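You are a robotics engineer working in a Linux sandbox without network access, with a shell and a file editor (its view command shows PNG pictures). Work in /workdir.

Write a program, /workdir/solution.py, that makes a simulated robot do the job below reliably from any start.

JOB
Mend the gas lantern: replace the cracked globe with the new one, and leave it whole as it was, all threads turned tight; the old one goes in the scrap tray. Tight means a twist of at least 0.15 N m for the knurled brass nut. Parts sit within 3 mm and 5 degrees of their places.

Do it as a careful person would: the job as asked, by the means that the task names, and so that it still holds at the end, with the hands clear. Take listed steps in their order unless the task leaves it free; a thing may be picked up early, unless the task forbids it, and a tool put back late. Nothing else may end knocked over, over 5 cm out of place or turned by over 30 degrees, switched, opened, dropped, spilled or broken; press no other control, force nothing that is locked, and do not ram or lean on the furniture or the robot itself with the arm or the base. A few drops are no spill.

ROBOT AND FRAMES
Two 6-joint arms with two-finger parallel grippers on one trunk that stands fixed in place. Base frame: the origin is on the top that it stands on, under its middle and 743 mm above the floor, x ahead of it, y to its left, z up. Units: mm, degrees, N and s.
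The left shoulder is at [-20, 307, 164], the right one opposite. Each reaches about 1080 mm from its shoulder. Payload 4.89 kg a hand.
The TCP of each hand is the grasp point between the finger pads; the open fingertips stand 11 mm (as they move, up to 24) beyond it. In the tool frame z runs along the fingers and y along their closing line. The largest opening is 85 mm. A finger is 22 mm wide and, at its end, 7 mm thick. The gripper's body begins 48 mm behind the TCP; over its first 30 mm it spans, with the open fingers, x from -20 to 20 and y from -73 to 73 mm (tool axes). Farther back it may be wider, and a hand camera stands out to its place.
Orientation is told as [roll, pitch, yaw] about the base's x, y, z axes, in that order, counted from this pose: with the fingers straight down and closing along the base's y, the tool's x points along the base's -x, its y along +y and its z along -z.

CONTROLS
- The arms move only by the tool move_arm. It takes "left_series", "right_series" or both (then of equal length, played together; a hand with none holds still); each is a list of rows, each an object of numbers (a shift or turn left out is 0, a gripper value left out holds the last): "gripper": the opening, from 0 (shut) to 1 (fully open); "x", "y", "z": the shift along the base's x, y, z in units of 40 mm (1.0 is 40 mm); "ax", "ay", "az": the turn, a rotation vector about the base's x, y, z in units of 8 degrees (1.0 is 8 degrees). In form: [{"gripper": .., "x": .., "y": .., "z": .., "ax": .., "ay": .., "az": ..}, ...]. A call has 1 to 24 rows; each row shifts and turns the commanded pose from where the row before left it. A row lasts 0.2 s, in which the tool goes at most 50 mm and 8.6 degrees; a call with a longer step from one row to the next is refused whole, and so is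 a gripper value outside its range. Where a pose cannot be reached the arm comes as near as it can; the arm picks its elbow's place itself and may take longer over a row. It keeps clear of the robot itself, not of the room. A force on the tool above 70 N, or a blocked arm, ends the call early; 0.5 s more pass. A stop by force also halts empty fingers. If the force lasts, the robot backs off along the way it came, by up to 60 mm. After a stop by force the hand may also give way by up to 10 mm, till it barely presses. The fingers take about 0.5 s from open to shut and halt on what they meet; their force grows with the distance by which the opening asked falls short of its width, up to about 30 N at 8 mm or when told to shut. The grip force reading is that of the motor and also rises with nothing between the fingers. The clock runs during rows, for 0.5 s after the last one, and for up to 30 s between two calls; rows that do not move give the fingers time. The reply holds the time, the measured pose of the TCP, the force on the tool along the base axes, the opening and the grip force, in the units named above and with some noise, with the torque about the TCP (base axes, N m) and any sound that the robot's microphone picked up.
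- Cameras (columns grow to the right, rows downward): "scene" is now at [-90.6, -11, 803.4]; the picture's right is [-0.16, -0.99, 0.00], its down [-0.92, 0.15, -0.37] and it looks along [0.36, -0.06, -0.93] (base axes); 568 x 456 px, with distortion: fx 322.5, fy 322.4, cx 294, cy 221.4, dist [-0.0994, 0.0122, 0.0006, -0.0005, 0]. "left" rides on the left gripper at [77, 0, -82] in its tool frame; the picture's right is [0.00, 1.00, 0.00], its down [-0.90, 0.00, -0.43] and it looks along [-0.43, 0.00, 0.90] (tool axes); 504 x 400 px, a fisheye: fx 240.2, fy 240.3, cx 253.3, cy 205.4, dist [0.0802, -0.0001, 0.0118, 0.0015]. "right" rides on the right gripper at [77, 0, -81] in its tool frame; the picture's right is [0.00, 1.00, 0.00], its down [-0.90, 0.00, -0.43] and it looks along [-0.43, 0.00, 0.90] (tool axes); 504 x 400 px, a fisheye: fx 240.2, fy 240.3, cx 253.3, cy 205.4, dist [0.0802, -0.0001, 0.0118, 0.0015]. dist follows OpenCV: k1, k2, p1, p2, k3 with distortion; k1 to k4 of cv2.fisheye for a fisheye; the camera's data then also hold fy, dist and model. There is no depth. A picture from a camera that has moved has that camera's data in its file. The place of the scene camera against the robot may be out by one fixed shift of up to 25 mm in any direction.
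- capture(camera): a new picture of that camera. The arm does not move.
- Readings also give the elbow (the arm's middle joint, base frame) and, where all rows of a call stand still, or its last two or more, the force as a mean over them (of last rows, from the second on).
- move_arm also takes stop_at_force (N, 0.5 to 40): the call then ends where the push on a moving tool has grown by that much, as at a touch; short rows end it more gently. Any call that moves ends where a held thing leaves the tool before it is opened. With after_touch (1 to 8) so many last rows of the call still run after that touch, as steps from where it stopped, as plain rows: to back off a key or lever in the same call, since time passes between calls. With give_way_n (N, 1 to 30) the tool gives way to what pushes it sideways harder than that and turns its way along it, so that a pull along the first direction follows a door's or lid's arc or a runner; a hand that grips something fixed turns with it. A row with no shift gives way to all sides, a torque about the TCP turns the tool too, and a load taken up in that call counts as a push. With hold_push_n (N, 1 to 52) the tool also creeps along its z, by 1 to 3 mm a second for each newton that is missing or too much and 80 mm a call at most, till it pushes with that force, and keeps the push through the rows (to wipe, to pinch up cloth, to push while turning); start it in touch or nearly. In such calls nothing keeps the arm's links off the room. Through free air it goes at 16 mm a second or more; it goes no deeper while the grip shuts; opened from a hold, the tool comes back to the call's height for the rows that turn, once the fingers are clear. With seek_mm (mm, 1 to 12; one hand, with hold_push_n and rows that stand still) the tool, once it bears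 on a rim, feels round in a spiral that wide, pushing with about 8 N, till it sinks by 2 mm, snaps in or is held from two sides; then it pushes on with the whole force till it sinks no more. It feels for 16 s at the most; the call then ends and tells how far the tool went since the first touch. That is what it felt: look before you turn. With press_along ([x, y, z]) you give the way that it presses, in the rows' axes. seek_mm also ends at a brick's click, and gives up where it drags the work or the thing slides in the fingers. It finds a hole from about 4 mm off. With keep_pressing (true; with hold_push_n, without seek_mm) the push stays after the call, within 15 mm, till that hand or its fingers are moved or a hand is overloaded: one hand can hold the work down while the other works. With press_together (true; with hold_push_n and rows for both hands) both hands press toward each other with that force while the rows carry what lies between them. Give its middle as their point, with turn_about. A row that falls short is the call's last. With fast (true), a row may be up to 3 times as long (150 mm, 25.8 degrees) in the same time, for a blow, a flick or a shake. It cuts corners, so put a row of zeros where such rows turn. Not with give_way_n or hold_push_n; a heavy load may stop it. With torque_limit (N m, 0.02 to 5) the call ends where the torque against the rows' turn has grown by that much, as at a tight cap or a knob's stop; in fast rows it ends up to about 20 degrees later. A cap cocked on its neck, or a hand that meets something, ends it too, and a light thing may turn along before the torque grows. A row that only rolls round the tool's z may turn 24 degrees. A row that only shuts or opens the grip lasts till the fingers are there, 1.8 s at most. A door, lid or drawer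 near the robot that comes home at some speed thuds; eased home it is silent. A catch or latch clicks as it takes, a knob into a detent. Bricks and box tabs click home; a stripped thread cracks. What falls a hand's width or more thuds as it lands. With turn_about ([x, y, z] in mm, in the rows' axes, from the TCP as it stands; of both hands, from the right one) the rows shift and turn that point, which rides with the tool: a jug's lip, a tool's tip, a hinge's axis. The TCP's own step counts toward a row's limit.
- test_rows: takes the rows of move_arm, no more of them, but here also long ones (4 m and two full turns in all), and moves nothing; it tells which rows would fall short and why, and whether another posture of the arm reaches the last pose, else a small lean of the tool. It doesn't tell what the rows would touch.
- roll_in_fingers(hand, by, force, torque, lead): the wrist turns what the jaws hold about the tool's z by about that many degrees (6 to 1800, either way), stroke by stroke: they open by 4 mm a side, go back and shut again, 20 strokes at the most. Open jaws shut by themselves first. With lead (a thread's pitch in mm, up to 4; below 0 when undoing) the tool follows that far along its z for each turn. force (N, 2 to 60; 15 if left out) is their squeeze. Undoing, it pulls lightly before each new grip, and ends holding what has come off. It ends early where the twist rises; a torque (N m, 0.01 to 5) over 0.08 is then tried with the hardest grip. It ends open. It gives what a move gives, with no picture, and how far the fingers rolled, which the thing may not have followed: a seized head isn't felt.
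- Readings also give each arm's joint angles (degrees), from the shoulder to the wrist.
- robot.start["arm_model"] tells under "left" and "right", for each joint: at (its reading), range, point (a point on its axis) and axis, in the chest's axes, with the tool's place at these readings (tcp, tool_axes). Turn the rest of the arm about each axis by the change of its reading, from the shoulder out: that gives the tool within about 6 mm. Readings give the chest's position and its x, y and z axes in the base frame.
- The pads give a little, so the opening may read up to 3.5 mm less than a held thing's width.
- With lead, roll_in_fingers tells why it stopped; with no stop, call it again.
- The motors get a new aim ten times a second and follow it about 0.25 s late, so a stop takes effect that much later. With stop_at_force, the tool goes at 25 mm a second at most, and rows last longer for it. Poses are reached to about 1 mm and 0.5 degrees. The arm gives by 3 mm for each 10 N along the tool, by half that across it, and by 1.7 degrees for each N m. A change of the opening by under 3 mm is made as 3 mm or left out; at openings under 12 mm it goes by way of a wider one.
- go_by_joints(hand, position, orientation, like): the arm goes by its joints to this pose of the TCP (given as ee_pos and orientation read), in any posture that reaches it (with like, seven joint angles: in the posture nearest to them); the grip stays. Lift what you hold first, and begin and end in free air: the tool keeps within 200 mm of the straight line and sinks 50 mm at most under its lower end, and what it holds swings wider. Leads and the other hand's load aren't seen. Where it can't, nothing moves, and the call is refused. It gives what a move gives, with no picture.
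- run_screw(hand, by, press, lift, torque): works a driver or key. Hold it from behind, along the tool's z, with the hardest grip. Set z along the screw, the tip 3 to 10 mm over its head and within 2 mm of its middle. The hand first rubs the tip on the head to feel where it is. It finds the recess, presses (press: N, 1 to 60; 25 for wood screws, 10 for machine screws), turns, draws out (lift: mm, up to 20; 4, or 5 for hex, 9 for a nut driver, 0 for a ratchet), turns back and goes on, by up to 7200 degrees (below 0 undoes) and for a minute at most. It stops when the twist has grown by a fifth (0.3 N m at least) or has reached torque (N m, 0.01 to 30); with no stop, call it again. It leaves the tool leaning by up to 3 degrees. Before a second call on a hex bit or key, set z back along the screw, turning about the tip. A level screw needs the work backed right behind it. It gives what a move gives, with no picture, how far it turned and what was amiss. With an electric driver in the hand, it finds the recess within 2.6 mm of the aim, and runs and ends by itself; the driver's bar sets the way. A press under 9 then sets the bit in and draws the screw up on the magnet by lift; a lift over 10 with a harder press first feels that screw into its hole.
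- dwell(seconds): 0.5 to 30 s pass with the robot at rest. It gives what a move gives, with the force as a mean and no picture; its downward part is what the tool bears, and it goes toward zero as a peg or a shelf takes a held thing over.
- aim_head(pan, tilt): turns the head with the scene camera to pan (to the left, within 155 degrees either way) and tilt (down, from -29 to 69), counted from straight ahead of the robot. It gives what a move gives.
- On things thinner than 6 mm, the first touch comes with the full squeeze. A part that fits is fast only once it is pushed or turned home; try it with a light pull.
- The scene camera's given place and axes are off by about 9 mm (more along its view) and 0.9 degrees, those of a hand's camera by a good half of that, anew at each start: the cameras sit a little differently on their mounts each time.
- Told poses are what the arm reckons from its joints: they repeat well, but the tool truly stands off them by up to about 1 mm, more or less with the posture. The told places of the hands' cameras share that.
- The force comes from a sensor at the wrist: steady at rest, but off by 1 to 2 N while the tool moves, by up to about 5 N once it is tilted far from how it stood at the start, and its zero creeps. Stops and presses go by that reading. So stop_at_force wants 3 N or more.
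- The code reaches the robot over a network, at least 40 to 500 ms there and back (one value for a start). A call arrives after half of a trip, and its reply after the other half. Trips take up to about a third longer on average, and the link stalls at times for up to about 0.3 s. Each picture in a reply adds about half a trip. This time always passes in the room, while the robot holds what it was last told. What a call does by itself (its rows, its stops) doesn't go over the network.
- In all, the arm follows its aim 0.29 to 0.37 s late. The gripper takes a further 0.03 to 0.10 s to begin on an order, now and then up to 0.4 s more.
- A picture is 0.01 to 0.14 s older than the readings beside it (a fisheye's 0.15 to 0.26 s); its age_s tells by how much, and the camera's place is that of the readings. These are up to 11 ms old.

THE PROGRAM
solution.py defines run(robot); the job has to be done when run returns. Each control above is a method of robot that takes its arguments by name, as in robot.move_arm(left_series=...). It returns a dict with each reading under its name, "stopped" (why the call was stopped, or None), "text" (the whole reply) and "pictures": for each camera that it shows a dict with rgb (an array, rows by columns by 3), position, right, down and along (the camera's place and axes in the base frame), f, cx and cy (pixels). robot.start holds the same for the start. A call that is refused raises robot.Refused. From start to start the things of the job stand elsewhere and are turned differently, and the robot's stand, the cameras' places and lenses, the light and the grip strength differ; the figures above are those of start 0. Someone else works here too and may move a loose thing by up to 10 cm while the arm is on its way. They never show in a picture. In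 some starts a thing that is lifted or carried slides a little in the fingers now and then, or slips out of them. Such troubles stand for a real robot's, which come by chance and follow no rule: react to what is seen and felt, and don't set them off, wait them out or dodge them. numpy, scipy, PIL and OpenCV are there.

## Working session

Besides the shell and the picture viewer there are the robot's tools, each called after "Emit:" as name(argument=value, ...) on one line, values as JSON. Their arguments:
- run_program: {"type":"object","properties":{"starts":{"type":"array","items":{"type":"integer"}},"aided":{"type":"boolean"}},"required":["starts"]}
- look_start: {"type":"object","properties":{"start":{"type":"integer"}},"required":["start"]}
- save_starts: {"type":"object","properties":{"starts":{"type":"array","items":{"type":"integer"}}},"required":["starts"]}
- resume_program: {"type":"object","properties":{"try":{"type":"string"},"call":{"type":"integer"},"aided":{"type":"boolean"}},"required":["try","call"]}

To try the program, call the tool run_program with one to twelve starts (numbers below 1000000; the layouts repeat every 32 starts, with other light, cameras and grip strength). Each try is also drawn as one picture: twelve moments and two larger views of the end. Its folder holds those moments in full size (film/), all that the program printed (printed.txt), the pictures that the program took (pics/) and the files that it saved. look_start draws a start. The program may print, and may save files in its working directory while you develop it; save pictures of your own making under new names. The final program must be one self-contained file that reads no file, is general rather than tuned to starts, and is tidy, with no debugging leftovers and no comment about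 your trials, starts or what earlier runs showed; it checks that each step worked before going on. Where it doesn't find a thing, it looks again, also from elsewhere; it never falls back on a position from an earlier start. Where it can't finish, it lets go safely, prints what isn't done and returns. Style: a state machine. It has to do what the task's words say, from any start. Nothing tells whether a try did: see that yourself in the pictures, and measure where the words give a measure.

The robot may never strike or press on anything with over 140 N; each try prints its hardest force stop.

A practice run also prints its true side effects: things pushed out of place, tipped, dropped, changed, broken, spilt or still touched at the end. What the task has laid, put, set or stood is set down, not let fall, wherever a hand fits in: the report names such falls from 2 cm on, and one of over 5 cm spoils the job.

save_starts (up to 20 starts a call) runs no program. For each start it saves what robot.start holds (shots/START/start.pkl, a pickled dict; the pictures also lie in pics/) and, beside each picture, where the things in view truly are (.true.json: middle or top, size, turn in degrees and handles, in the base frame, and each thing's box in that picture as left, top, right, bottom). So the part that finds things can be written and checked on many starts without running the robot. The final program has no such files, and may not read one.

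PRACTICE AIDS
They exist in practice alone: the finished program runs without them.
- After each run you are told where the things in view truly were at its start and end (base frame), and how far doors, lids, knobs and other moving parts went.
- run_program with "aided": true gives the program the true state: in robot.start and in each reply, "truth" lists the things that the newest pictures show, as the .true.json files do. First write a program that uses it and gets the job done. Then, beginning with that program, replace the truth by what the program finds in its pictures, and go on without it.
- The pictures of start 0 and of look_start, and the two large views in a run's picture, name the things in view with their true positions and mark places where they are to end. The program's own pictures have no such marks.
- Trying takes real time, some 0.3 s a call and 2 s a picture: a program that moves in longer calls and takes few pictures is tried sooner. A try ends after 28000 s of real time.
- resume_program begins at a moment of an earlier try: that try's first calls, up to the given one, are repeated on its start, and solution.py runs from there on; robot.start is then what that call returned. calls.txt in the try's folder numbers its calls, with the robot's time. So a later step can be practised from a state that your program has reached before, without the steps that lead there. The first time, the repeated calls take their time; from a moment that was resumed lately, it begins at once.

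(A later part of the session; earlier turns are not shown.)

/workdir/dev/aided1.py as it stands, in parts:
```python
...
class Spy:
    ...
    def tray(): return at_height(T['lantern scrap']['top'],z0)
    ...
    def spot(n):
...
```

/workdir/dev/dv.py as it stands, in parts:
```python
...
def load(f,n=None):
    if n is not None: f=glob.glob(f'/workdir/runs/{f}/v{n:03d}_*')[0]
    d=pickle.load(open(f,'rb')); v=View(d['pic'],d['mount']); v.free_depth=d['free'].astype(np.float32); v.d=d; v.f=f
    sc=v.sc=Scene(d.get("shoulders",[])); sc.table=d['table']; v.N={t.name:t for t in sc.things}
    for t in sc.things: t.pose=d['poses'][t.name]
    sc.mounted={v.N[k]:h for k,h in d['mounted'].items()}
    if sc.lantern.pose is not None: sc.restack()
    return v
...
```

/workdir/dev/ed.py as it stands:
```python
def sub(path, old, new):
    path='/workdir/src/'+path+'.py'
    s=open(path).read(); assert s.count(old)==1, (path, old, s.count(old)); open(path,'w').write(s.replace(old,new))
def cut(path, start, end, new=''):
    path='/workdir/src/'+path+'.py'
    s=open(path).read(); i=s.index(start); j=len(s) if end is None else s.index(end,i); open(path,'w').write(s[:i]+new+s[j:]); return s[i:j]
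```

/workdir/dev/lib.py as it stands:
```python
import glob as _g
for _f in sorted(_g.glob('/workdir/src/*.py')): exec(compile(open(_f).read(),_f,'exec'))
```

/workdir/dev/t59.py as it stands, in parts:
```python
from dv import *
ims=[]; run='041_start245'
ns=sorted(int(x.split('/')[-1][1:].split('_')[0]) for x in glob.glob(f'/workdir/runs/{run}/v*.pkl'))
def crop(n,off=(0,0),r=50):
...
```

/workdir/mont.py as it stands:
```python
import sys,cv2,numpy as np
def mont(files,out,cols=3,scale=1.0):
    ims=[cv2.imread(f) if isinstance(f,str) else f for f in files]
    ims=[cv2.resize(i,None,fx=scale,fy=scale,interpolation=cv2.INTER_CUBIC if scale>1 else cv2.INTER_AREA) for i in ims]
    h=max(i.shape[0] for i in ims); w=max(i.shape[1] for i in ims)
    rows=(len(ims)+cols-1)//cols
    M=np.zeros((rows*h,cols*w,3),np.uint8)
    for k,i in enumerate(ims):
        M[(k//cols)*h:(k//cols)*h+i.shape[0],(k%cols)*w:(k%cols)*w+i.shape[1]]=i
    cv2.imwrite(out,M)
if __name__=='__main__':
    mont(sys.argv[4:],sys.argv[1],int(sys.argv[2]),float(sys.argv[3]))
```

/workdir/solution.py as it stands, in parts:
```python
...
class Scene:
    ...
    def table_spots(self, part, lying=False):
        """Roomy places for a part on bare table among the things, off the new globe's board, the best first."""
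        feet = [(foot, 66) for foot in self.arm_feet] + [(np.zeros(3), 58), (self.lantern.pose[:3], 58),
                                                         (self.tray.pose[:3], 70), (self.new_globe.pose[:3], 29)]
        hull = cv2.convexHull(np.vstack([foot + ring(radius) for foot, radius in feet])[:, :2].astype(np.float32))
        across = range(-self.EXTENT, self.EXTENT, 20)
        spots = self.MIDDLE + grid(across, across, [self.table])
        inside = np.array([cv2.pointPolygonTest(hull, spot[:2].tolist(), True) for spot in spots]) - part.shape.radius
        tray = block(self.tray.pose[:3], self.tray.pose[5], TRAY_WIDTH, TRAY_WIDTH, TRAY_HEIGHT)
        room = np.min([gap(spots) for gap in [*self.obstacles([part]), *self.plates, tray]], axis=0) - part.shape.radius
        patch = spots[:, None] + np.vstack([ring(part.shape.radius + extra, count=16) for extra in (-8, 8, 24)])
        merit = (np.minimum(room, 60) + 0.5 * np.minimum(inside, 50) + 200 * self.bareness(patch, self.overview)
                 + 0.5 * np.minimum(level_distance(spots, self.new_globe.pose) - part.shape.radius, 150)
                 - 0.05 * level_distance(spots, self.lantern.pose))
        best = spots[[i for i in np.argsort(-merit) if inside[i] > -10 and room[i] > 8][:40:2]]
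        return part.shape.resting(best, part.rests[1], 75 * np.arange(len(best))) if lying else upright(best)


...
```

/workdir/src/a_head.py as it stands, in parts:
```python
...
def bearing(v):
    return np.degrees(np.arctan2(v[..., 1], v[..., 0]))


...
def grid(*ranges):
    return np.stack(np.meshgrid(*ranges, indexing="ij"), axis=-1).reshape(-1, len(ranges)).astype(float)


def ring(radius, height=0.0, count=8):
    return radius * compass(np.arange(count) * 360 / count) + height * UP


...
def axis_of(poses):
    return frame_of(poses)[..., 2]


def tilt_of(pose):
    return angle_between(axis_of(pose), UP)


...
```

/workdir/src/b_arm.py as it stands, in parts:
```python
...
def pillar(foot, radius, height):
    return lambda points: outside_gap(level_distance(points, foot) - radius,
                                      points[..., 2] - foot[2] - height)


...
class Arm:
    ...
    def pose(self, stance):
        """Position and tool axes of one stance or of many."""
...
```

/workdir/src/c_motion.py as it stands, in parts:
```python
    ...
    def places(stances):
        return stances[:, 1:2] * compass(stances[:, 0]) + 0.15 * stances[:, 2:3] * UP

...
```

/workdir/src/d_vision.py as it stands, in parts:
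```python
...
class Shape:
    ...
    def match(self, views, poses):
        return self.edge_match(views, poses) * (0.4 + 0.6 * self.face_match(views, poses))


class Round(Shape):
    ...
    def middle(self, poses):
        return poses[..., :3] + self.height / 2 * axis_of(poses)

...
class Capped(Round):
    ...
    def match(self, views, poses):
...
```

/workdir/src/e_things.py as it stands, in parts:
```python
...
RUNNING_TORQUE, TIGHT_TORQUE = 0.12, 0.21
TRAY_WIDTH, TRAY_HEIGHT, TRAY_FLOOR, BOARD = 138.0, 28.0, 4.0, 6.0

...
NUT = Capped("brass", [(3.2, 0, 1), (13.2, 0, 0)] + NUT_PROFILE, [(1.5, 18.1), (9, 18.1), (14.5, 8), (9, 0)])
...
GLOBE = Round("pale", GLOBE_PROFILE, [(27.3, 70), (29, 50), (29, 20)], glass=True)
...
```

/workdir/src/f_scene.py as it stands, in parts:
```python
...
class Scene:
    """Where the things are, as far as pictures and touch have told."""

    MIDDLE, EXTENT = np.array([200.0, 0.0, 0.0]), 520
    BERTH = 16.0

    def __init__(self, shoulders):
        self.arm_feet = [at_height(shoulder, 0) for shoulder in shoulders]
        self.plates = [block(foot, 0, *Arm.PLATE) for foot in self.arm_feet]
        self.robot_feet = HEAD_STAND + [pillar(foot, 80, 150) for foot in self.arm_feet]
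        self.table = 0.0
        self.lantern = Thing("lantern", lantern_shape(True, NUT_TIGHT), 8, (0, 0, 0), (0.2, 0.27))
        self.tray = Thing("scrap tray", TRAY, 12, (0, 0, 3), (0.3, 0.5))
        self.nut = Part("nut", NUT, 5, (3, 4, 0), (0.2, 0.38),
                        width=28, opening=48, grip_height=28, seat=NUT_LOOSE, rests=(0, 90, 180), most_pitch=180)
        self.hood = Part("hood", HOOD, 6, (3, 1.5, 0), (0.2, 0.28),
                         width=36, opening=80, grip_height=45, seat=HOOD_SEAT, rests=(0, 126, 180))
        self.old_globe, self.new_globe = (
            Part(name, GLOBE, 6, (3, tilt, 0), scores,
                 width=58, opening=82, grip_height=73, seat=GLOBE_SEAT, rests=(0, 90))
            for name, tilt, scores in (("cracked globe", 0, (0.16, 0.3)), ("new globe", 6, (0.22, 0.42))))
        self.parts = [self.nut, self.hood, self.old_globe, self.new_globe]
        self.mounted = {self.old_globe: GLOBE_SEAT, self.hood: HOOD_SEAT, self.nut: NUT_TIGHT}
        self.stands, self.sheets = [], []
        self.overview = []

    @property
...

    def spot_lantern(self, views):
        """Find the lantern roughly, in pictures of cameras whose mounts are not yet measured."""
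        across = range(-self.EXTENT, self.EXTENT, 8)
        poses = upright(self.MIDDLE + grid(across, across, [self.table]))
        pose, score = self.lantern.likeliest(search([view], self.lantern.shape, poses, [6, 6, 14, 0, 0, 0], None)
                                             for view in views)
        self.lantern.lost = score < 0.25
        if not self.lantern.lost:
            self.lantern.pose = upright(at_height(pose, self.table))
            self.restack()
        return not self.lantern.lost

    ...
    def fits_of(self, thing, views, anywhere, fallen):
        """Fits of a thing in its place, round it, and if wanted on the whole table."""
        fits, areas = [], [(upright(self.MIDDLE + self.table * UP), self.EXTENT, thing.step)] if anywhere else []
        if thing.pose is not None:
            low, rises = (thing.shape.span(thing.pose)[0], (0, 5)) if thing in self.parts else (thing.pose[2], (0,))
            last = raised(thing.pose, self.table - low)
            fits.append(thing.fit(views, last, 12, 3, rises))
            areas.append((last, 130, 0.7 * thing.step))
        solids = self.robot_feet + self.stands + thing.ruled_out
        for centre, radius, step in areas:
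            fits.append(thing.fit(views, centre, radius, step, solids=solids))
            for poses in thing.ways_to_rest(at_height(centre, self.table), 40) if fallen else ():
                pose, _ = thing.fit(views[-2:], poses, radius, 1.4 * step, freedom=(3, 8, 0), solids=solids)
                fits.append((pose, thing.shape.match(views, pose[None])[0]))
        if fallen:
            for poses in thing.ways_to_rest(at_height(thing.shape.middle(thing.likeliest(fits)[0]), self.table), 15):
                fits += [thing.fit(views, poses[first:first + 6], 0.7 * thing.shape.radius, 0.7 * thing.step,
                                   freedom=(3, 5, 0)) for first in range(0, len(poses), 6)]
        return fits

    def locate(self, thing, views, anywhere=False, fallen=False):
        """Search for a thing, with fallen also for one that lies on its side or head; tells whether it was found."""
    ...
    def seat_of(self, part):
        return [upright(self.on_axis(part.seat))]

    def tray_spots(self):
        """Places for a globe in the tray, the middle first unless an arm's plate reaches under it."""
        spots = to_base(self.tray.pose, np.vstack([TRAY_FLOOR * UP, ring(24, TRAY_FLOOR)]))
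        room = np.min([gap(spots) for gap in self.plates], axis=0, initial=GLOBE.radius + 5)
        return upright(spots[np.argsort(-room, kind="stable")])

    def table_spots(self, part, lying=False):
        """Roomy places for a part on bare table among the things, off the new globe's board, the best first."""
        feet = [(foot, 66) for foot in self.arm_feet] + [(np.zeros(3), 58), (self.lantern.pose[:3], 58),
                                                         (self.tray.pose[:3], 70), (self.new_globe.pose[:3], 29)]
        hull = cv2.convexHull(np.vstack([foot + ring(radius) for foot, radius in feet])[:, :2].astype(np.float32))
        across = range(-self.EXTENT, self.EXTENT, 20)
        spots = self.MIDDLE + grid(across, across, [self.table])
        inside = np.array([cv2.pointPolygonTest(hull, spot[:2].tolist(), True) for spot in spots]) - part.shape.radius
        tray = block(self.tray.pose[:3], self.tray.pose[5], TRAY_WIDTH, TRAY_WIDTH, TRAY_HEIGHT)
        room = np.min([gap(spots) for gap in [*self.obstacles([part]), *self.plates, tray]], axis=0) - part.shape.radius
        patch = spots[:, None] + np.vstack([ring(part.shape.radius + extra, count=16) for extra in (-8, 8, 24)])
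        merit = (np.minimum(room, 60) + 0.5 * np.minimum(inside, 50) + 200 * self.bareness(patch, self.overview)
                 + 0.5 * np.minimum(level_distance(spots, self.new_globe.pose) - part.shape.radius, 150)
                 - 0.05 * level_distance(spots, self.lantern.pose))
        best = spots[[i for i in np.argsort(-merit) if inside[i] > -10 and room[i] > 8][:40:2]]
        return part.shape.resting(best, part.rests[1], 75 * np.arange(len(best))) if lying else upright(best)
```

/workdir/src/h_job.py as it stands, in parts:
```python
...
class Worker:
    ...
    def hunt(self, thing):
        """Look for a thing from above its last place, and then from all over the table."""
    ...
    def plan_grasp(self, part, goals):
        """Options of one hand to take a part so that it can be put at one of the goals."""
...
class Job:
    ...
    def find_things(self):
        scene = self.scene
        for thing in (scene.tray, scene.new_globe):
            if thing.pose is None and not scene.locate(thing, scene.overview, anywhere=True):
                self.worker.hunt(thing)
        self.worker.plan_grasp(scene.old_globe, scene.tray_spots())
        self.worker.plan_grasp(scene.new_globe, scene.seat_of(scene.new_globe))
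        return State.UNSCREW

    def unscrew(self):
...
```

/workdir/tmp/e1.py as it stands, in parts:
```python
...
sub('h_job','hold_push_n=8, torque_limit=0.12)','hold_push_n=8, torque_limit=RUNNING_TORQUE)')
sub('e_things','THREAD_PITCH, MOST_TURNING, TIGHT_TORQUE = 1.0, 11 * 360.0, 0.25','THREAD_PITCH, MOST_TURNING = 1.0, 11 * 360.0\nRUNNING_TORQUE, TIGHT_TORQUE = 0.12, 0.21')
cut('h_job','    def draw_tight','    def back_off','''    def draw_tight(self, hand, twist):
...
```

View /workdir/tmp/m1.png

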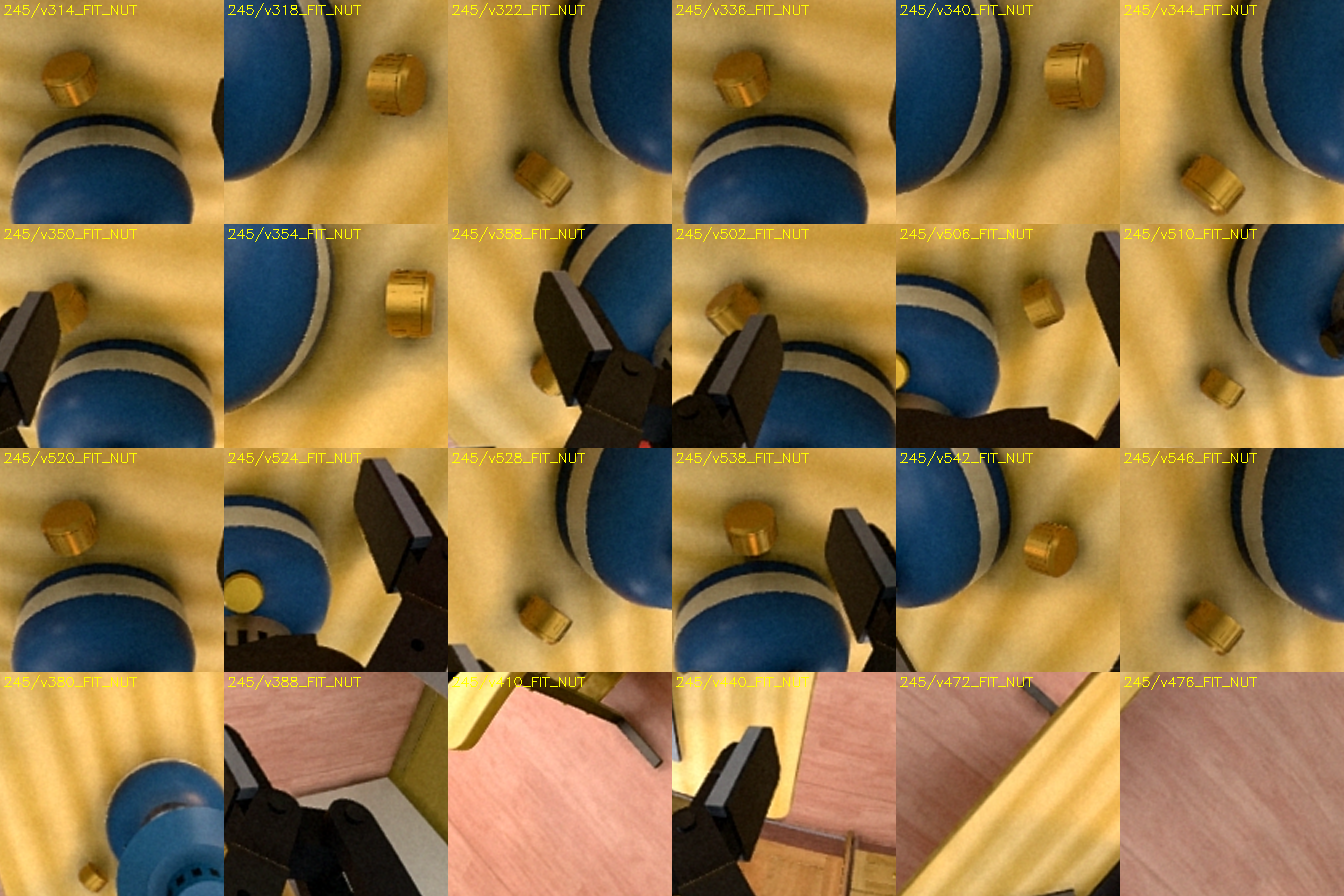

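```bash
cd /workdir/dev; python - <<'E'
from ed import *
sub('f_scene','''        self.overview = []
''','''        self.overview, self.first_places = [], []
''')
sub('f_scene','''    def spot_lantern(self, views):''','''    def note_first_places(self):
        self.first_places = [(self.lantern.pose[:3], TANK_RADIUS), (self.tray.pose[:3], TRAY_WIDTH / 2),
                             (self.new_globe.pose[:3], GLOBE.radius)]

    def unknown_ground(self, margin):
        """As an obstacle: all that lies beyond the robot's feet and a margin round the things' first places."""
        feet = ([(np.zeros(3), 58)] + [(foot, 66) for foot in self.arm_feet]
                + [(foot, radius + margin) for foot, radius in self.first_places])
        ways = ring(1, count=72).T
        bounds = np.max([foot @ ways + radius for foot, radius in feet], axis=0)
        return lambda points: functools.reduce(np.minimum, (bound - points @ way for bound, way in zip(bounds, ways.T)))

    def spot_lantern(self, views):''')
sub('f_scene','''        ways = ring(1, count=72).T
        bounds = np.max([foot @ ways + radius for foot, radius in feet], axis=0)
        return lambda points: functools.reduce(np.minimum, (bound - points @ way for bound, way in zip(bounds, ways.T)))
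''','''        bounds = [(way, max(foot @ way + radius for foot, radius in feet)) for way in ring(1, count=72)]
        return lambda points: functools.reduce(np.minimum, (bound - points @ way for way, bound in bounds))
''')
sub('f_scene','''        solids = self.robot_feet + self.stands + thing.ruled_out
''','''        solids = self.robot_feet + self.stands + thing.ruled_out
        if self.first_places:
            solids.append(self.unknown_ground(self.STRAY))
        if thing is not self.lantern:
            solids.append(pillar(self.lantern.pose, TANK_RADIUS, 40))
''')
sub('f_scene','''    BERTH = 16.0
''','''    BERTH, STRAY = 16.0, 170.0
''')
cut('f_scene','''        feet = [(foot, 66) for foot in self.arm_feet] + [(np.zeros(3), 58), (self.lantern''','''        across = range(-self.EXTENT, self.EXTENT, 20)''')
sub('f_scene','''        inside = np.array([cv2.pointPolygonTest(hull, spot[:2].tolist(), True) for spot in spots]) - part.shape.radius
''','''        inside = self.unknown_ground(0)(spots) - part.shape.radius
''')
sub('e_things','''TRAY_WIDTH, TRAY_HEIGHT, TRAY_FLOOR, BOARD = 138.0, 28.0, 4.0, 6.0''','''TANK_RADIUS, TRAY_WIDTH, TRAY_HEIGHT, TRAY_FLOOR, BOARD = 58.0, 138.0, 28.0, 4.0, 6.0''')
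sub('h_job','''                self.worker.hunt(thing)
        self.worker.plan_grasp(scene.old_globe, scene.tray_spots())
        self.worker.plan_grasp(scene.new_globe, scene.seat_of(scene.new_globe))
''','''                self.worker.hunt(thing)
        self.worker.plan_grasp(scene.old_globe, scene.tray_spots())
        self.worker.plan_grasp(scene.new_globe, scene.seat_of(scene.new_globe))
        scene.note_first_places()
''')
E
cat > t60.py <<'E'
from dv import *
run='041_start245'
ns=sorted(int(x.split('/')[-1][1:].split('_')[0]) for x in glob.glob(f'/workdir/runs/{run}/v*.pkl'))
v0=load(run,[n for n in ns if n>100][0]); v0.sc.note_first_places()
# hull error of the support-function outline against the exact one
sc=v0.sc; feet=[(f,66) for f in sc.arm_feet]+[(np.zeros(3),58)]+sc.first_places
hull=cv2.convexHull(np.vstack([f+ring(r) for f,r in feet])[:,:2].astype(np.float32)); P=grid(range(-200,500,10),range(-500,500,10),[0])
a=np.array([cv2.pointPolygonTest(hull,p[:2].tolist(),True) for p in P]); b=sc.unknown_ground(0)(P); print('hull diff',(b-a)[a>0].min(),(b-a)[a>0].max())
for last,k in ((310,1),(322,3),(328,1),(332,2),(344,3),(358,3),(380,1),(384,2),(388,3),(410,2),(440,4),(476,2),(494,1),(510,3),(528,3),(546,3)):
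    i=ns.index(last); vs=[load(run,n) for n in ns[i-k+1:i+1]]; sc=vs[-1].sc; sc.first_places=v0.sc.first_places; t=time.time()
    ok=sc.locate(sc.nut,vs,anywhere=last in(332,384,388,410,440,476),fallen=True); p=sc.nut.pose
    print(last,k,ok,'tilt',round(tilt_of(p)),'dir',round(bearing(axis_of(p))),NUT.middle(p)-[277,-4,7],'%.2f'%NUT.match(vs,p[None])[0],'%.0fs'%(time.time()-t))
E
timeout 570 python t60.py
```

```text
hull diff 0.013565801397368404 10.97889728353045
310 1 True tilt 0 dir 0 [ 0.8  0.2 -4.5] 0.51 2s
322 3 True tilt 90 dir 29 [ 0.7 -0.2  0.8] 0.41 6s
328 1 False tilt 0 dir 0 [ 0.8  0.2 -4.5] 0.35 2s
332 2 True tilt 0 dir 0 [-0.  -3.2 -4.5] 0.48 9s
344 3 True tilt 90 dir 30 [1.  0.1 0.8] 0.38 6s
358 3 True tilt 90 dir -151 [-0.7 -0.6  0.8] 0.47 5s
380 1 True tilt 90 dir 30 [0.  0.2 0.8] 0.42 2s
384 2 True tilt 90 dir 38 [-159.4  -11.     0.8] 0.06 9s
388 3 True tilt 0 dir 0 [-0.7 -3.4 -4.5] 0.45 10s
410 2 False tilt 90 dir -137 [ 457.5 -501.6    0.8] -0.01 7s
440 4 True tilt 90 dir 30 [ 0.4 -4.   0.8] 0.41 10s
476 2 True tilt 90 dir -71 [ 0.6 -4.9  0.8] 0.42 7s
494 1 False tilt 90 dir -7 [ 88.6 -85.1   0.8] 0.08 2s
510 3 False tilt 0 dir 0 [-2.4  1.  -4.5] 0.32 6s
528 3 True tilt 90 dir 30 [ 0.1 -0.3  0.8] 0.42 6s
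546 3 True tilt 90 dir 29 [ 0.8 -0.1  0.8] 0.41 6s
```

```bash
cd /workdir/dev; python - <<'E'
from ed import *
sub('f_scene','inside[i] > -10 and','inside[i] > -3 and')
E
cd ..; ./build; python -m pyflakes solution.py 2>&1 | head; awk 'length>120' solution.py | head -3; cd dev; (timeout 550 python fake.py 1 0 1 2 3 4 5 6 7 8 9 10 11 12 13 14 15 > ../tmp/fa.txt 2>&1 & timeout 550 python fake.py 1 16 17 18 19 20 21 22 23 24 25 26 27 28 29 30 31 > ../tmp/fb.txt 2>&1; wait); cat ../tmp/fa.txt ../tmp/fb.txt | wc -l; cat ../tmp/fa.txt ../tmp/fb.txt | grep -E "Setback|Not done|Error" | sed 's/ [LR]\b//g' | cut -c1-330; cat ../tmp/fa.txt ../tmp/fb.txt | awk '{printf "%s:%s ",$1,$5}'
```

```text
2057 solution.py
python3.13: No module named pyflakes
29
12 112 934s cpu156 yaw-15 nut:l0 hoo:l0 cra:l0 mv-new[ 287 -279] new:l0 mv-hoo[101 -90] hoo:l15 mv-nut[  71 -310] x <18> <18> <18> <18> <18> <18> <14> [Setback in trying to put the nut back: the fingers did not close on the nut.] x <11> [Setback in trying to put the nut back: the fingers did not close on the nut.] x x x x x x x 
0:yaw0 1:yaw0 2:yaw0 3:yaw0 4:yaw0 5:yaw0 6:yaw0 7:yaw-14 8:yaw0 9:yaw0 10:yaw0 11:yaw-15 12:yaw-15 16:yaw0 17:yaw0 18:yaw0 19:yaw0 20:yaw0 21:yaw0 22:yaw0 23:yaw0 24:yaw0 25:yaw-30 26:yaw0 27:yaw0 28:yaw0 29:yaw-15 30:yaw0 31:yaw0 
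```

Emit:
run_program(starts=[256,257,258,259,260,261,262,263,264,265,266,267])

```text
start 256: the program ran to its end; ended at 773 s after 404 calls; force stops 0; side effects: none; picture: runs/042_start256/film.png
truly, at the start (base frame, mm): gas lantern tank middle [156.0, -101.0, 104.0], turned 116.0 degrees; new globe middle [188.0, -352.0, 38.0], turned -80.0 degrees; lantern hood middle [156.0, -101.0, 178.0], turned 116.0 degrees; knurled brass nut middle [156.0, -101.0, 208.0], turned 116.0 degrees; cracked globe middle [156.0, -101.0, 130.0], turned 116.0 degrees; lantern scrap top [171.0, 141.0, 1.0], turned 71.0 degrees
truly, at the end (base frame, mm): gas lantern tank middle [156.0, -101.0, 104.0], turned 115.0 degrees; new globe middle [156.0, -100.0, 130.0], turned -111.0 degrees; lantern hood middle [155.0, -101.0, 177.0], turned 101.0 degrees; knurled brass nut middle [156.0, -101.0, 207.0], turned -20.0 degrees; cracked globe middle [172.0, 141.0, 36.0], turned -171.0 degrees; lantern scrap top [171.0, 141.0, 1.0], turned 71.0 degrees; scrap tray middle [171.0, 141.0, 11.0], turned 71.0 degrees
Setback in trying to put the hood back: the left hand did not end its move (stopped in row 7 (left hand): the held thing left the tool; the commanded pose is now the measured one).
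The nut took 0.22 N m and is 0.1 mm from its first height.
The lantern is mended and the cracked globe is in the scrap tray.

start 257: the program ran to its end; ended at 892 s after 518 calls; force stops 0; side effects: none; picture: runs/042_start257/film.png
truly, at the start (base frame, mm): gas lantern tank middle [151.0, -11.0, 106.0], turned 156.0 degrees; new globe middle [267.0, -309.0, 40.0], turned 149.0 degrees; lantern hood middle [151.0, -11.0, 180.0], turned 156.0 degrees; knurled brass nut middle [151.0, -11.0, 210.0], turned 156.0 degrees; cracked globe middle [151.0, -11.0, 132.0], turned 156.0 degrees; lantern scrap top [174.0, 209.0, 3.0], turned 92.0 degrees
truly, at the end (base frame, mm): gas lantern tank middle [150.0, -10.0, 106.0], turned 157.0 degrees; new globe middle [150.0, -10.0, 132.0], turned -141.0 degrees; lantern hood middle [150.0, -11.0, 180.0], turned 155.0 degrees; knurled brass nut middle [150.0, -10.0, 210.0], turned 166.0 degrees; cracked globe middle [173.0, 211.0, 38.0], turned -142.0 degrees; lantern scrap top [174.0, 209.0, 3.0], turned 92.0 degrees; scrap tray middle [174.0, 209.0, 13.0], turned 92.0 degrees
Setback in trying to put the cracked globe in the scrap tray: the left hand did not end its move (stopped in row 4 (left hand): the held thing left the tool; the commanded pose is now the measured one).
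Setback in trying to fit the new globe: the left hand did not end its move (stopped in row 3 (left hand): the held thing left the tool; the commanded pose is now the measured one).
Setback in trying to put the nut back: the nut has moved.
The nut took 0.25 N m and is 0.3 mm from its first height.
The lantern is mended and the cracked globe is in the scrap tray.

start 258: the program ran to its end; ended at 870 s after 437 calls; force stops 0; side effects: none; picture: runs/042_start258/film.png
truly, at the start (base frame, mm): gas lantern tank middle [151.0, -64.0, 107.0], turned 51.0 degrees; new globe middle [240.0, -304.0, 39.0], turned -15.0 degrees; lantern hood middle [151.0, -64.0, 180.0], turned 51.0 degrees; knurled brass nut middle [151.0, -64.0, 210.0], turned 51.0 degrees; cracked globe middle [151.0, -64.0, 132.0], turned 51.0 degrees; lantern scrap top [173.0, 254.0, 3.0], turned 109.0 degrees
truly, at the end (base frame, mm): gas lantern tank middle [151.0, -63.0, 107.0], turned 51.0 degrees; new globe middle [151.0, -63.0, 132.0], turned 55.0 degrees; lantern hood middle [151.0, -63.0, 180.0], turned 54.0 degrees; knurled brass nut middle [151.0, -63.0, 210.0], turned -81.0 degrees; cracked globe middle [171.0, 254.0, 38.0], turned 68.0 degrees; lantern scrap top [173.0, 254.0, 3.0], turned 109.0 degrees; scrap tray middle [173.0, 254.0, 13.0], turned 109.0 degrees; spare globe board middle [185.0, -267.0, 2.0], turned 99.0 degrees
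Setback in trying to put the hood back: the right hand did not end its move (stopped in row 3 (right hand): the held thing left the tool; the commanded pose is now the measured one).
The nut took 0.27 N m and is 0.4 mm from its first height.
The lantern is mended and the cracked globe is in the scrap tray.

start 259: the program ran to its end; ended at 673 s after 389 calls; force stops 0; side effects: none; picture: runs/042_start259/film.png
truly, at the start (base frame, mm): gas lantern tank middle [213.0, -37.0, 102.0], turned 86.0 degrees; new globe middle [223.0, -259.0, 36.0], turned -98.0 degrees; lantern hood middle [213.0, -37.0, 176.0], turned 86.0 degrees; knurled brass nut middle [213.0, -37.0, 206.0], turned 86.0 degrees; cracked globe middle [213.0, -37.0, 128.0], turned 86.0 degrees; lantern scrap top [115.0, 178.0, -1.0], turned 72.0 degrees
truly, at the end (base frame, mm): gas lantern tank middle [213.0, -35.0, 102.0], turned 86.0 degrees; new globe middle [213.0, -35.0, 128.0], turned -128.0 degrees; lantern hood middle [212.0, -35.0, 176.0], turned 86.0 degrees; knurled brass nut middle [213.0, -35.0, 206.0], turned 157.0 degrees; cracked globe middle [116.0, 177.0, 34.0], turned 146.0 degrees; lantern scrap top [115.0, 178.0, -1.0], turned 72.0 degrees; scrap tray middle [115.0, 178.0, 9.0], turned 72.0 degrees
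The nut took 0.25 N m and is 0.3 mm from its first height.
The lantern is mended and the cracked globe is in the scrap tray.

start 260: the program ran to its end; ended at 756 s after 365 calls; force stops 0; side effects: none; picture: runs/042_start260/film.png
truly, at the start (base frame, mm): gas lantern tank middle [149.0, -59.0, 103.0], turned 139.0 degrees; new globe middle [231.0, -329.0, 35.0], turned -102.0 degrees; lantern hood middle [149.0, -59.0, 177.0], turned 139.0 degrees; knurled brass nut middle [149.0, -59.0, 207.0], turned 139.0 degrees; lantern scrap top [241.0, 265.0, 0.0], turned 123.0 degrees
truly, at the end (base frame, mm): gas lantern tank middle [149.0, -59.0, 103.0], turned 140.0 degrees; new globe middle [149.0, -60.0, 129.0], turned -149.0 degrees; lantern hood middle [149.0, -58.0, 177.0], turned 162.0 degrees; knurled brass nut middle [149.0, -59.0, 207.0], turned 13.0 degrees; cracked globe middle [240.0, 260.0, 35.0], turned 137.0 degrees; lantern scrap top [241.0, 265.0, 0.0], turned 123.0 degrees; scrap tray middle [241.0, 265.0, 10.0], turned 123.0 degrees
The nut took 0.23 N m and is 0.2 mm from its first height.
The lantern is mended and the cracked globe is in the scrap tray.

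start 261: the program ran to its end; ended at 731 s after 384 calls; force stops 0; side effects: none; picture: runs/042_start261/film.png
truly, at the start (base frame, mm): gas lantern tank middle [190.0, 44.0, 104.0], turned 106.0 degrees; new globe middle [199.0, -315.0, 38.0], turned -78.0 degrees; lantern hood middle [190.0, 44.0, 178.0], turned 106.0 degrees; knurled brass nut middle [190.0, 44.0, 208.0], turned 106.0 degrees; cracked globe middle [190.0, 44.0, 130.0], turned 106.0 degrees; lantern scrap top [134.0, 259.0, 1.0], turned 108.0 degrees
truly, at the end (base frame, mm): gas lantern tank middle [190.0, 44.0, 104.0], turned 104.0 degrees; new globe middle [190.0, 45.0, 130.0], turned -7.0 degrees; lantern hood middle [189.0, 44.0, 177.0], turned 102.0 degrees; knurled brass nut middle [190.0, 44.0, 207.0], turned -140.0 degrees; cracked globe middle [136.0, 260.0, 36.0], turned -163.0 degrees; lantern scrap top [134.0, 259.0, 1.0], turned 108.0 degrees; scrap tray middle [134.0, 259.0, 11.0], turned 108.0 degrees
The nut took 0.24 N m and is 0.9 mm from its first height.
The lantern is mended and the cracked globe is in the scrap tray.

start 262: the program ran to its end; ended at 798 s after 410 calls; force stops 0; side effects: none; picture: runs/042_start262/film.png
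truly, at the start (base frame, mm): gas lantern tank middle [178.0, -46.0, 104.0], turned -73.0 degrees; new globe middle [66.0, 197.0, 38.0], turned -141.0 degrees; lantern hood middle [178.0, -46.0, 178.0], turned -73.0 degrees; knurled brass nut middle [178.0, -46.0, 208.0], turned -73.0 degrees; cracked globe middle [178.0, -46.0, 130.0], turned -73.0 degrees; lantern scrap top [30.0, -265.0, 1.0], turned -92.0 degrees; lantern leaflet middle [461.0, 103.0, 129.0], turned -65.0 degrees; keep carton short first flap middle [828.0, 36.0, 210.0], turned to 120.0 degrees (shut 0.0, open 190.0)
truly, at the end (base frame, mm): gas lantern tank middle [177.0, -45.0, 104.0], turned -69.0 degrees; new globe middle [177.0, -44.0, 130.0], turned -109.0 degrees; lantern hood middle [178.0, -45.0, 177.0], turned -65.0 degrees; knurled brass nut middle [177.0, -45.0, 207.0], turned -80.0 degrees; cracked globe middle [28.0, -268.0, 36.0], turned 40.0 degrees; lantern scrap top [30.0, -265.0, 1.0], turned -92.0 degrees; scrap tray middle [30.0, -265.0, 11.0], turned -92.0 degrees
truly, parts that move: keep carton short first flap turns from 0 (shut) to 190 (open) degrees: 120 at the start, 120 to 120 on the way, 120 at the end
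Setback in trying to put the cracked globe in the scrap tray: the left hand did not end its move (stopped in row 6 (left hand): the held thing left the tool; the commanded pose is now the measured one).
The nut took 0.28 N m and is 0.2 mm from its first height.
The lantern is mended and the cracked globe is in the scrap tray.

start 263: the program ran to its end; ended at 754 s after 366 calls; force stops 0; side effects: none; picture: runs/042_start263/film.png
truly, at the start (base frame, mm): gas lantern tank middle [342.0, -23.0, 103.0], turned 83.0 degrees; new globe middle [203.0, -180.0, 36.0], turned -106.0 degrees; lantern hood middle [342.0, -23.0, 176.0], turned 83.0 degrees; knurled brass nut middle [342.0, -23.0, 206.0], turned 83.0 degrees; cracked globe middle [342.0, -23.0, 128.0], turned 83.0 degrees; lantern scrap top [496.0, 166.0, -1.0], turned 77.0 degrees; lantern leaflet middle [234.0, 297.0, 128.0], turned 52.0 degrees
truly, at the end (base frame, mm): gas lantern tank middle [343.0, -19.0, 103.0], turned 84.0 degrees; new globe middle [343.0, -19.0, 128.0], turned -60.0 degrees; lantern hood middle [344.0, -19.0, 176.0], turned 84.0 degrees; knurled brass nut middle [343.0, -19.0, 206.0], turned 123.0 degrees; cracked globe middle [496.0, 163.0, 34.0], turned 27.0 degrees; lantern scrap top [496.0, 166.0, -1.0], turned 77.0 degrees; scrap tray middle [496.0, 166.0, 9.0], turned 77.0 degrees; lantern leaflet middle [234.0, 297.0, 128.0], turned 52.0 degrees
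The nut took 0.26 N m and is 0.1 mm from its first height.
The lantern is mended and the cracked globe is in the scrap tray.

start 264: the program ran to its end; ended at 876 s after 447 calls; force stops 0; side effects: none; picture: runs/042_start264/film.png
truly, at the start (base frame, mm): gas lantern tank middle [111.0, -108.0, 101.0], turned 4.0 degrees; new globe middle [162.0, -306.0, 35.0], turned 142.0 degrees; lantern hood middle [111.0, -108.0, 175.0], turned 4.0 degrees; knurled brass nut middle [111.0, -108.0, 205.0], turned 4.0 degrees; cracked globe middle [111.0, -108.0, 127.0], turned 4.0 degrees; lantern scrap top [169.0, 124.0, -2.0], turned 79.0 degrees
truly, at the end (base frame, mm): gas lantern tank middle [112.0, -108.0, 101.0], turned 4.0 degrees; new globe middle [111.0, -109.0, 127.0], turned 111.0 degrees; lantern hood middle [111.0, -108.0, 175.0], turned 1.0 degrees; knurled brass nut middle [112.0, -108.0, 205.0], turned 70.0 degrees; cracked globe middle [169.0, 121.0, 33.0], turned 49.0 degrees; lantern scrap top [169.0, 124.0, -2.0], turned 79.0 degrees; scrap tray middle [169.0, 124.0, 8.0], turned 79.0 degrees; lantern leaflet middle [-247.0, -126.0, 127.0], turned 65.0 degrees
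Setback in trying to unscrew the nut: the nut has slipped out of the fingers.
The nut took 0.22 N m and is 0.1 mm from its first height.
The lantern is mended and the cracked globe is in the scrap tray.

start 265: the program ran to its end; ended at 644 s after 355 calls; force stops 0; side effects: none; picture: runs/042_start265/film.png
truly, at the start (base frame, mm): gas lantern tank middle [236.0, -138.0, 99.0], turned 97.0 degrees; new globe middle [157.0, -331.0, 33.0], turned -7.0 degrees; lantern hood middle [236.0, -138.0, 173.0], turned 97.0 degrees; knurled brass nut middle [236.0, -138.0, 203.0], turned 97.0 degrees; cracked globe middle [236.0, -138.0, 125.0], turned 97.0 degrees; lantern scrap top [228.0, 136.0, -4.0], turned 64.0 degrees
truly, at the end (base frame, mm): gas lantern tank middle [233.0, -138.0, 99.0], turned 98.0 degrees; new globe middle [234.0, -137.0, 125.0], turned -38.0 degrees; lantern hood middle [233.0, -138.0, 173.0], turned 96.0 degrees; knurled brass nut middle [233.0, -138.0, 203.0], turned -17.0 degrees; cracked globe middle [227.0, 136.0, 31.0], turned 126.0 degrees; lantern scrap top [228.0, 136.0, -4.0], turned 64.0 degrees; scrap tray middle [228.0, 136.0, 6.0], turned 64.0 degrees
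The nut took 0.21 N m and is 0.1 mm from its first height.
The lantern is mended and the cracked globe is in the scrap tray.

start 266: the program ran to its end; ended at 638 s after 359 calls; force stops 0; side effects: none; picture: runs/042_start266/film.png
truly, at the start (base frame, mm): gas lantern tank middle [240.0, -92.0, 104.0], turned 85.0 degrees; new globe middle [179.0, -250.0, 38.0], turned 135.0 degrees; lantern hood middle [240.0, -92.0, 178.0], turned 85.0 degrees; knurled brass nut middle [240.0, -92.0, 208.0], turned 85.0 degrees; cracked globe middle [240.0, -92.0, 130.0], turned 85.0 degrees; lantern scrap top [162.0, 257.0, 1.0], turned 88.0 degrees
truly, at the end (base frame, mm): gas lantern tank middle [240.0, -91.0, 104.0], turned 88.0 degrees; new globe middle [241.0, -92.0, 130.0], turned 106.0 degrees; lantern hood middle [240.0, -91.0, 178.0], turned 86.0 degrees; knurled brass nut middle [240.0, -91.0, 208.0], turned -8.0 degrees; cracked globe middle [185.0, 256.0, 36.0], turned 51.0 degrees; lantern scrap top [162.0, 257.0, 1.0], turned 88.0 degrees; scrap tray middle [162.0, 257.0, 11.0], turned 88.0 degrees
The nut took 0.24 N m and is 0.3 mm from its first height.
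The lantern is mended and the cracked globe is in the scrap tray.

start 267: the program ran to its end; ended at 713 s after 390 calls; force stops 0; side effects: none; picture: runs/042_start267/film.png
truly, at the start (base frame, mm): gas lantern tank middle [144.0, 27.0, 105.0], turned -126.0 degrees; new globe middle [37.0, 217.0, 36.0], turned -173.0 degrees; lantern hood middle [144.0, 27.0, 179.0], turned -126.0 degrees; knurled brass nut middle [144.0, 27.0, 209.0], turned -126.0 degrees; cracked globe middle [144.0, 27.0, 131.0], turned -126.0 degrees; lantern scrap top [-2.0, -256.0, 2.0], turned -62.0 degrees; lantern leaflet middle [453.0, -9.0, 131.0], turned -82.0 degrees
truly, at the end (base frame, mm): gas lantern tank middle [145.0, 25.0, 105.0], turned -126.0 degrees; new globe middle [146.0, 24.0, 131.0], turned -146.0 degrees; lantern hood middle [146.0, 24.0, 179.0], turned -128.0 degrees; knurled brass nut middle [145.0, 25.0, 209.0], turned -61.0 degrees; cracked globe middle [-1.0, -259.0, 37.0], turned -66.0 degrees; lantern scrap top [-2.0, -256.0, 2.0], turned -62.0 degrees; scrap tray middle [-2.0, -256.0, 12.0], turned -62.0 degrees; lantern leaflet middle [453.0, -9.0, 131.0], turned -82.0 degrees
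truly, parts that move: keep carton short first flap turns from 0 (shut) to 190 (open) degrees: 120 at the start, 120 to 120 on the way, 120 at the end
The nut took 0.27 N m and is 0.4 mm from its first height.
The lantern is mended and the cracked globe is in the scrap tray.
```

```bash
cd /workdir; cp solution.py old/solution_v8.py; cp -r src old/src_v8; md5sum solution.py runs/042_start256/solution.py
```

```text
92282ebf8a6be857ce1c67a8b4207a14  solution.py
92282ebf8a6be857ce1c67a8b4207a14  runs/042_start256/solution.py
```

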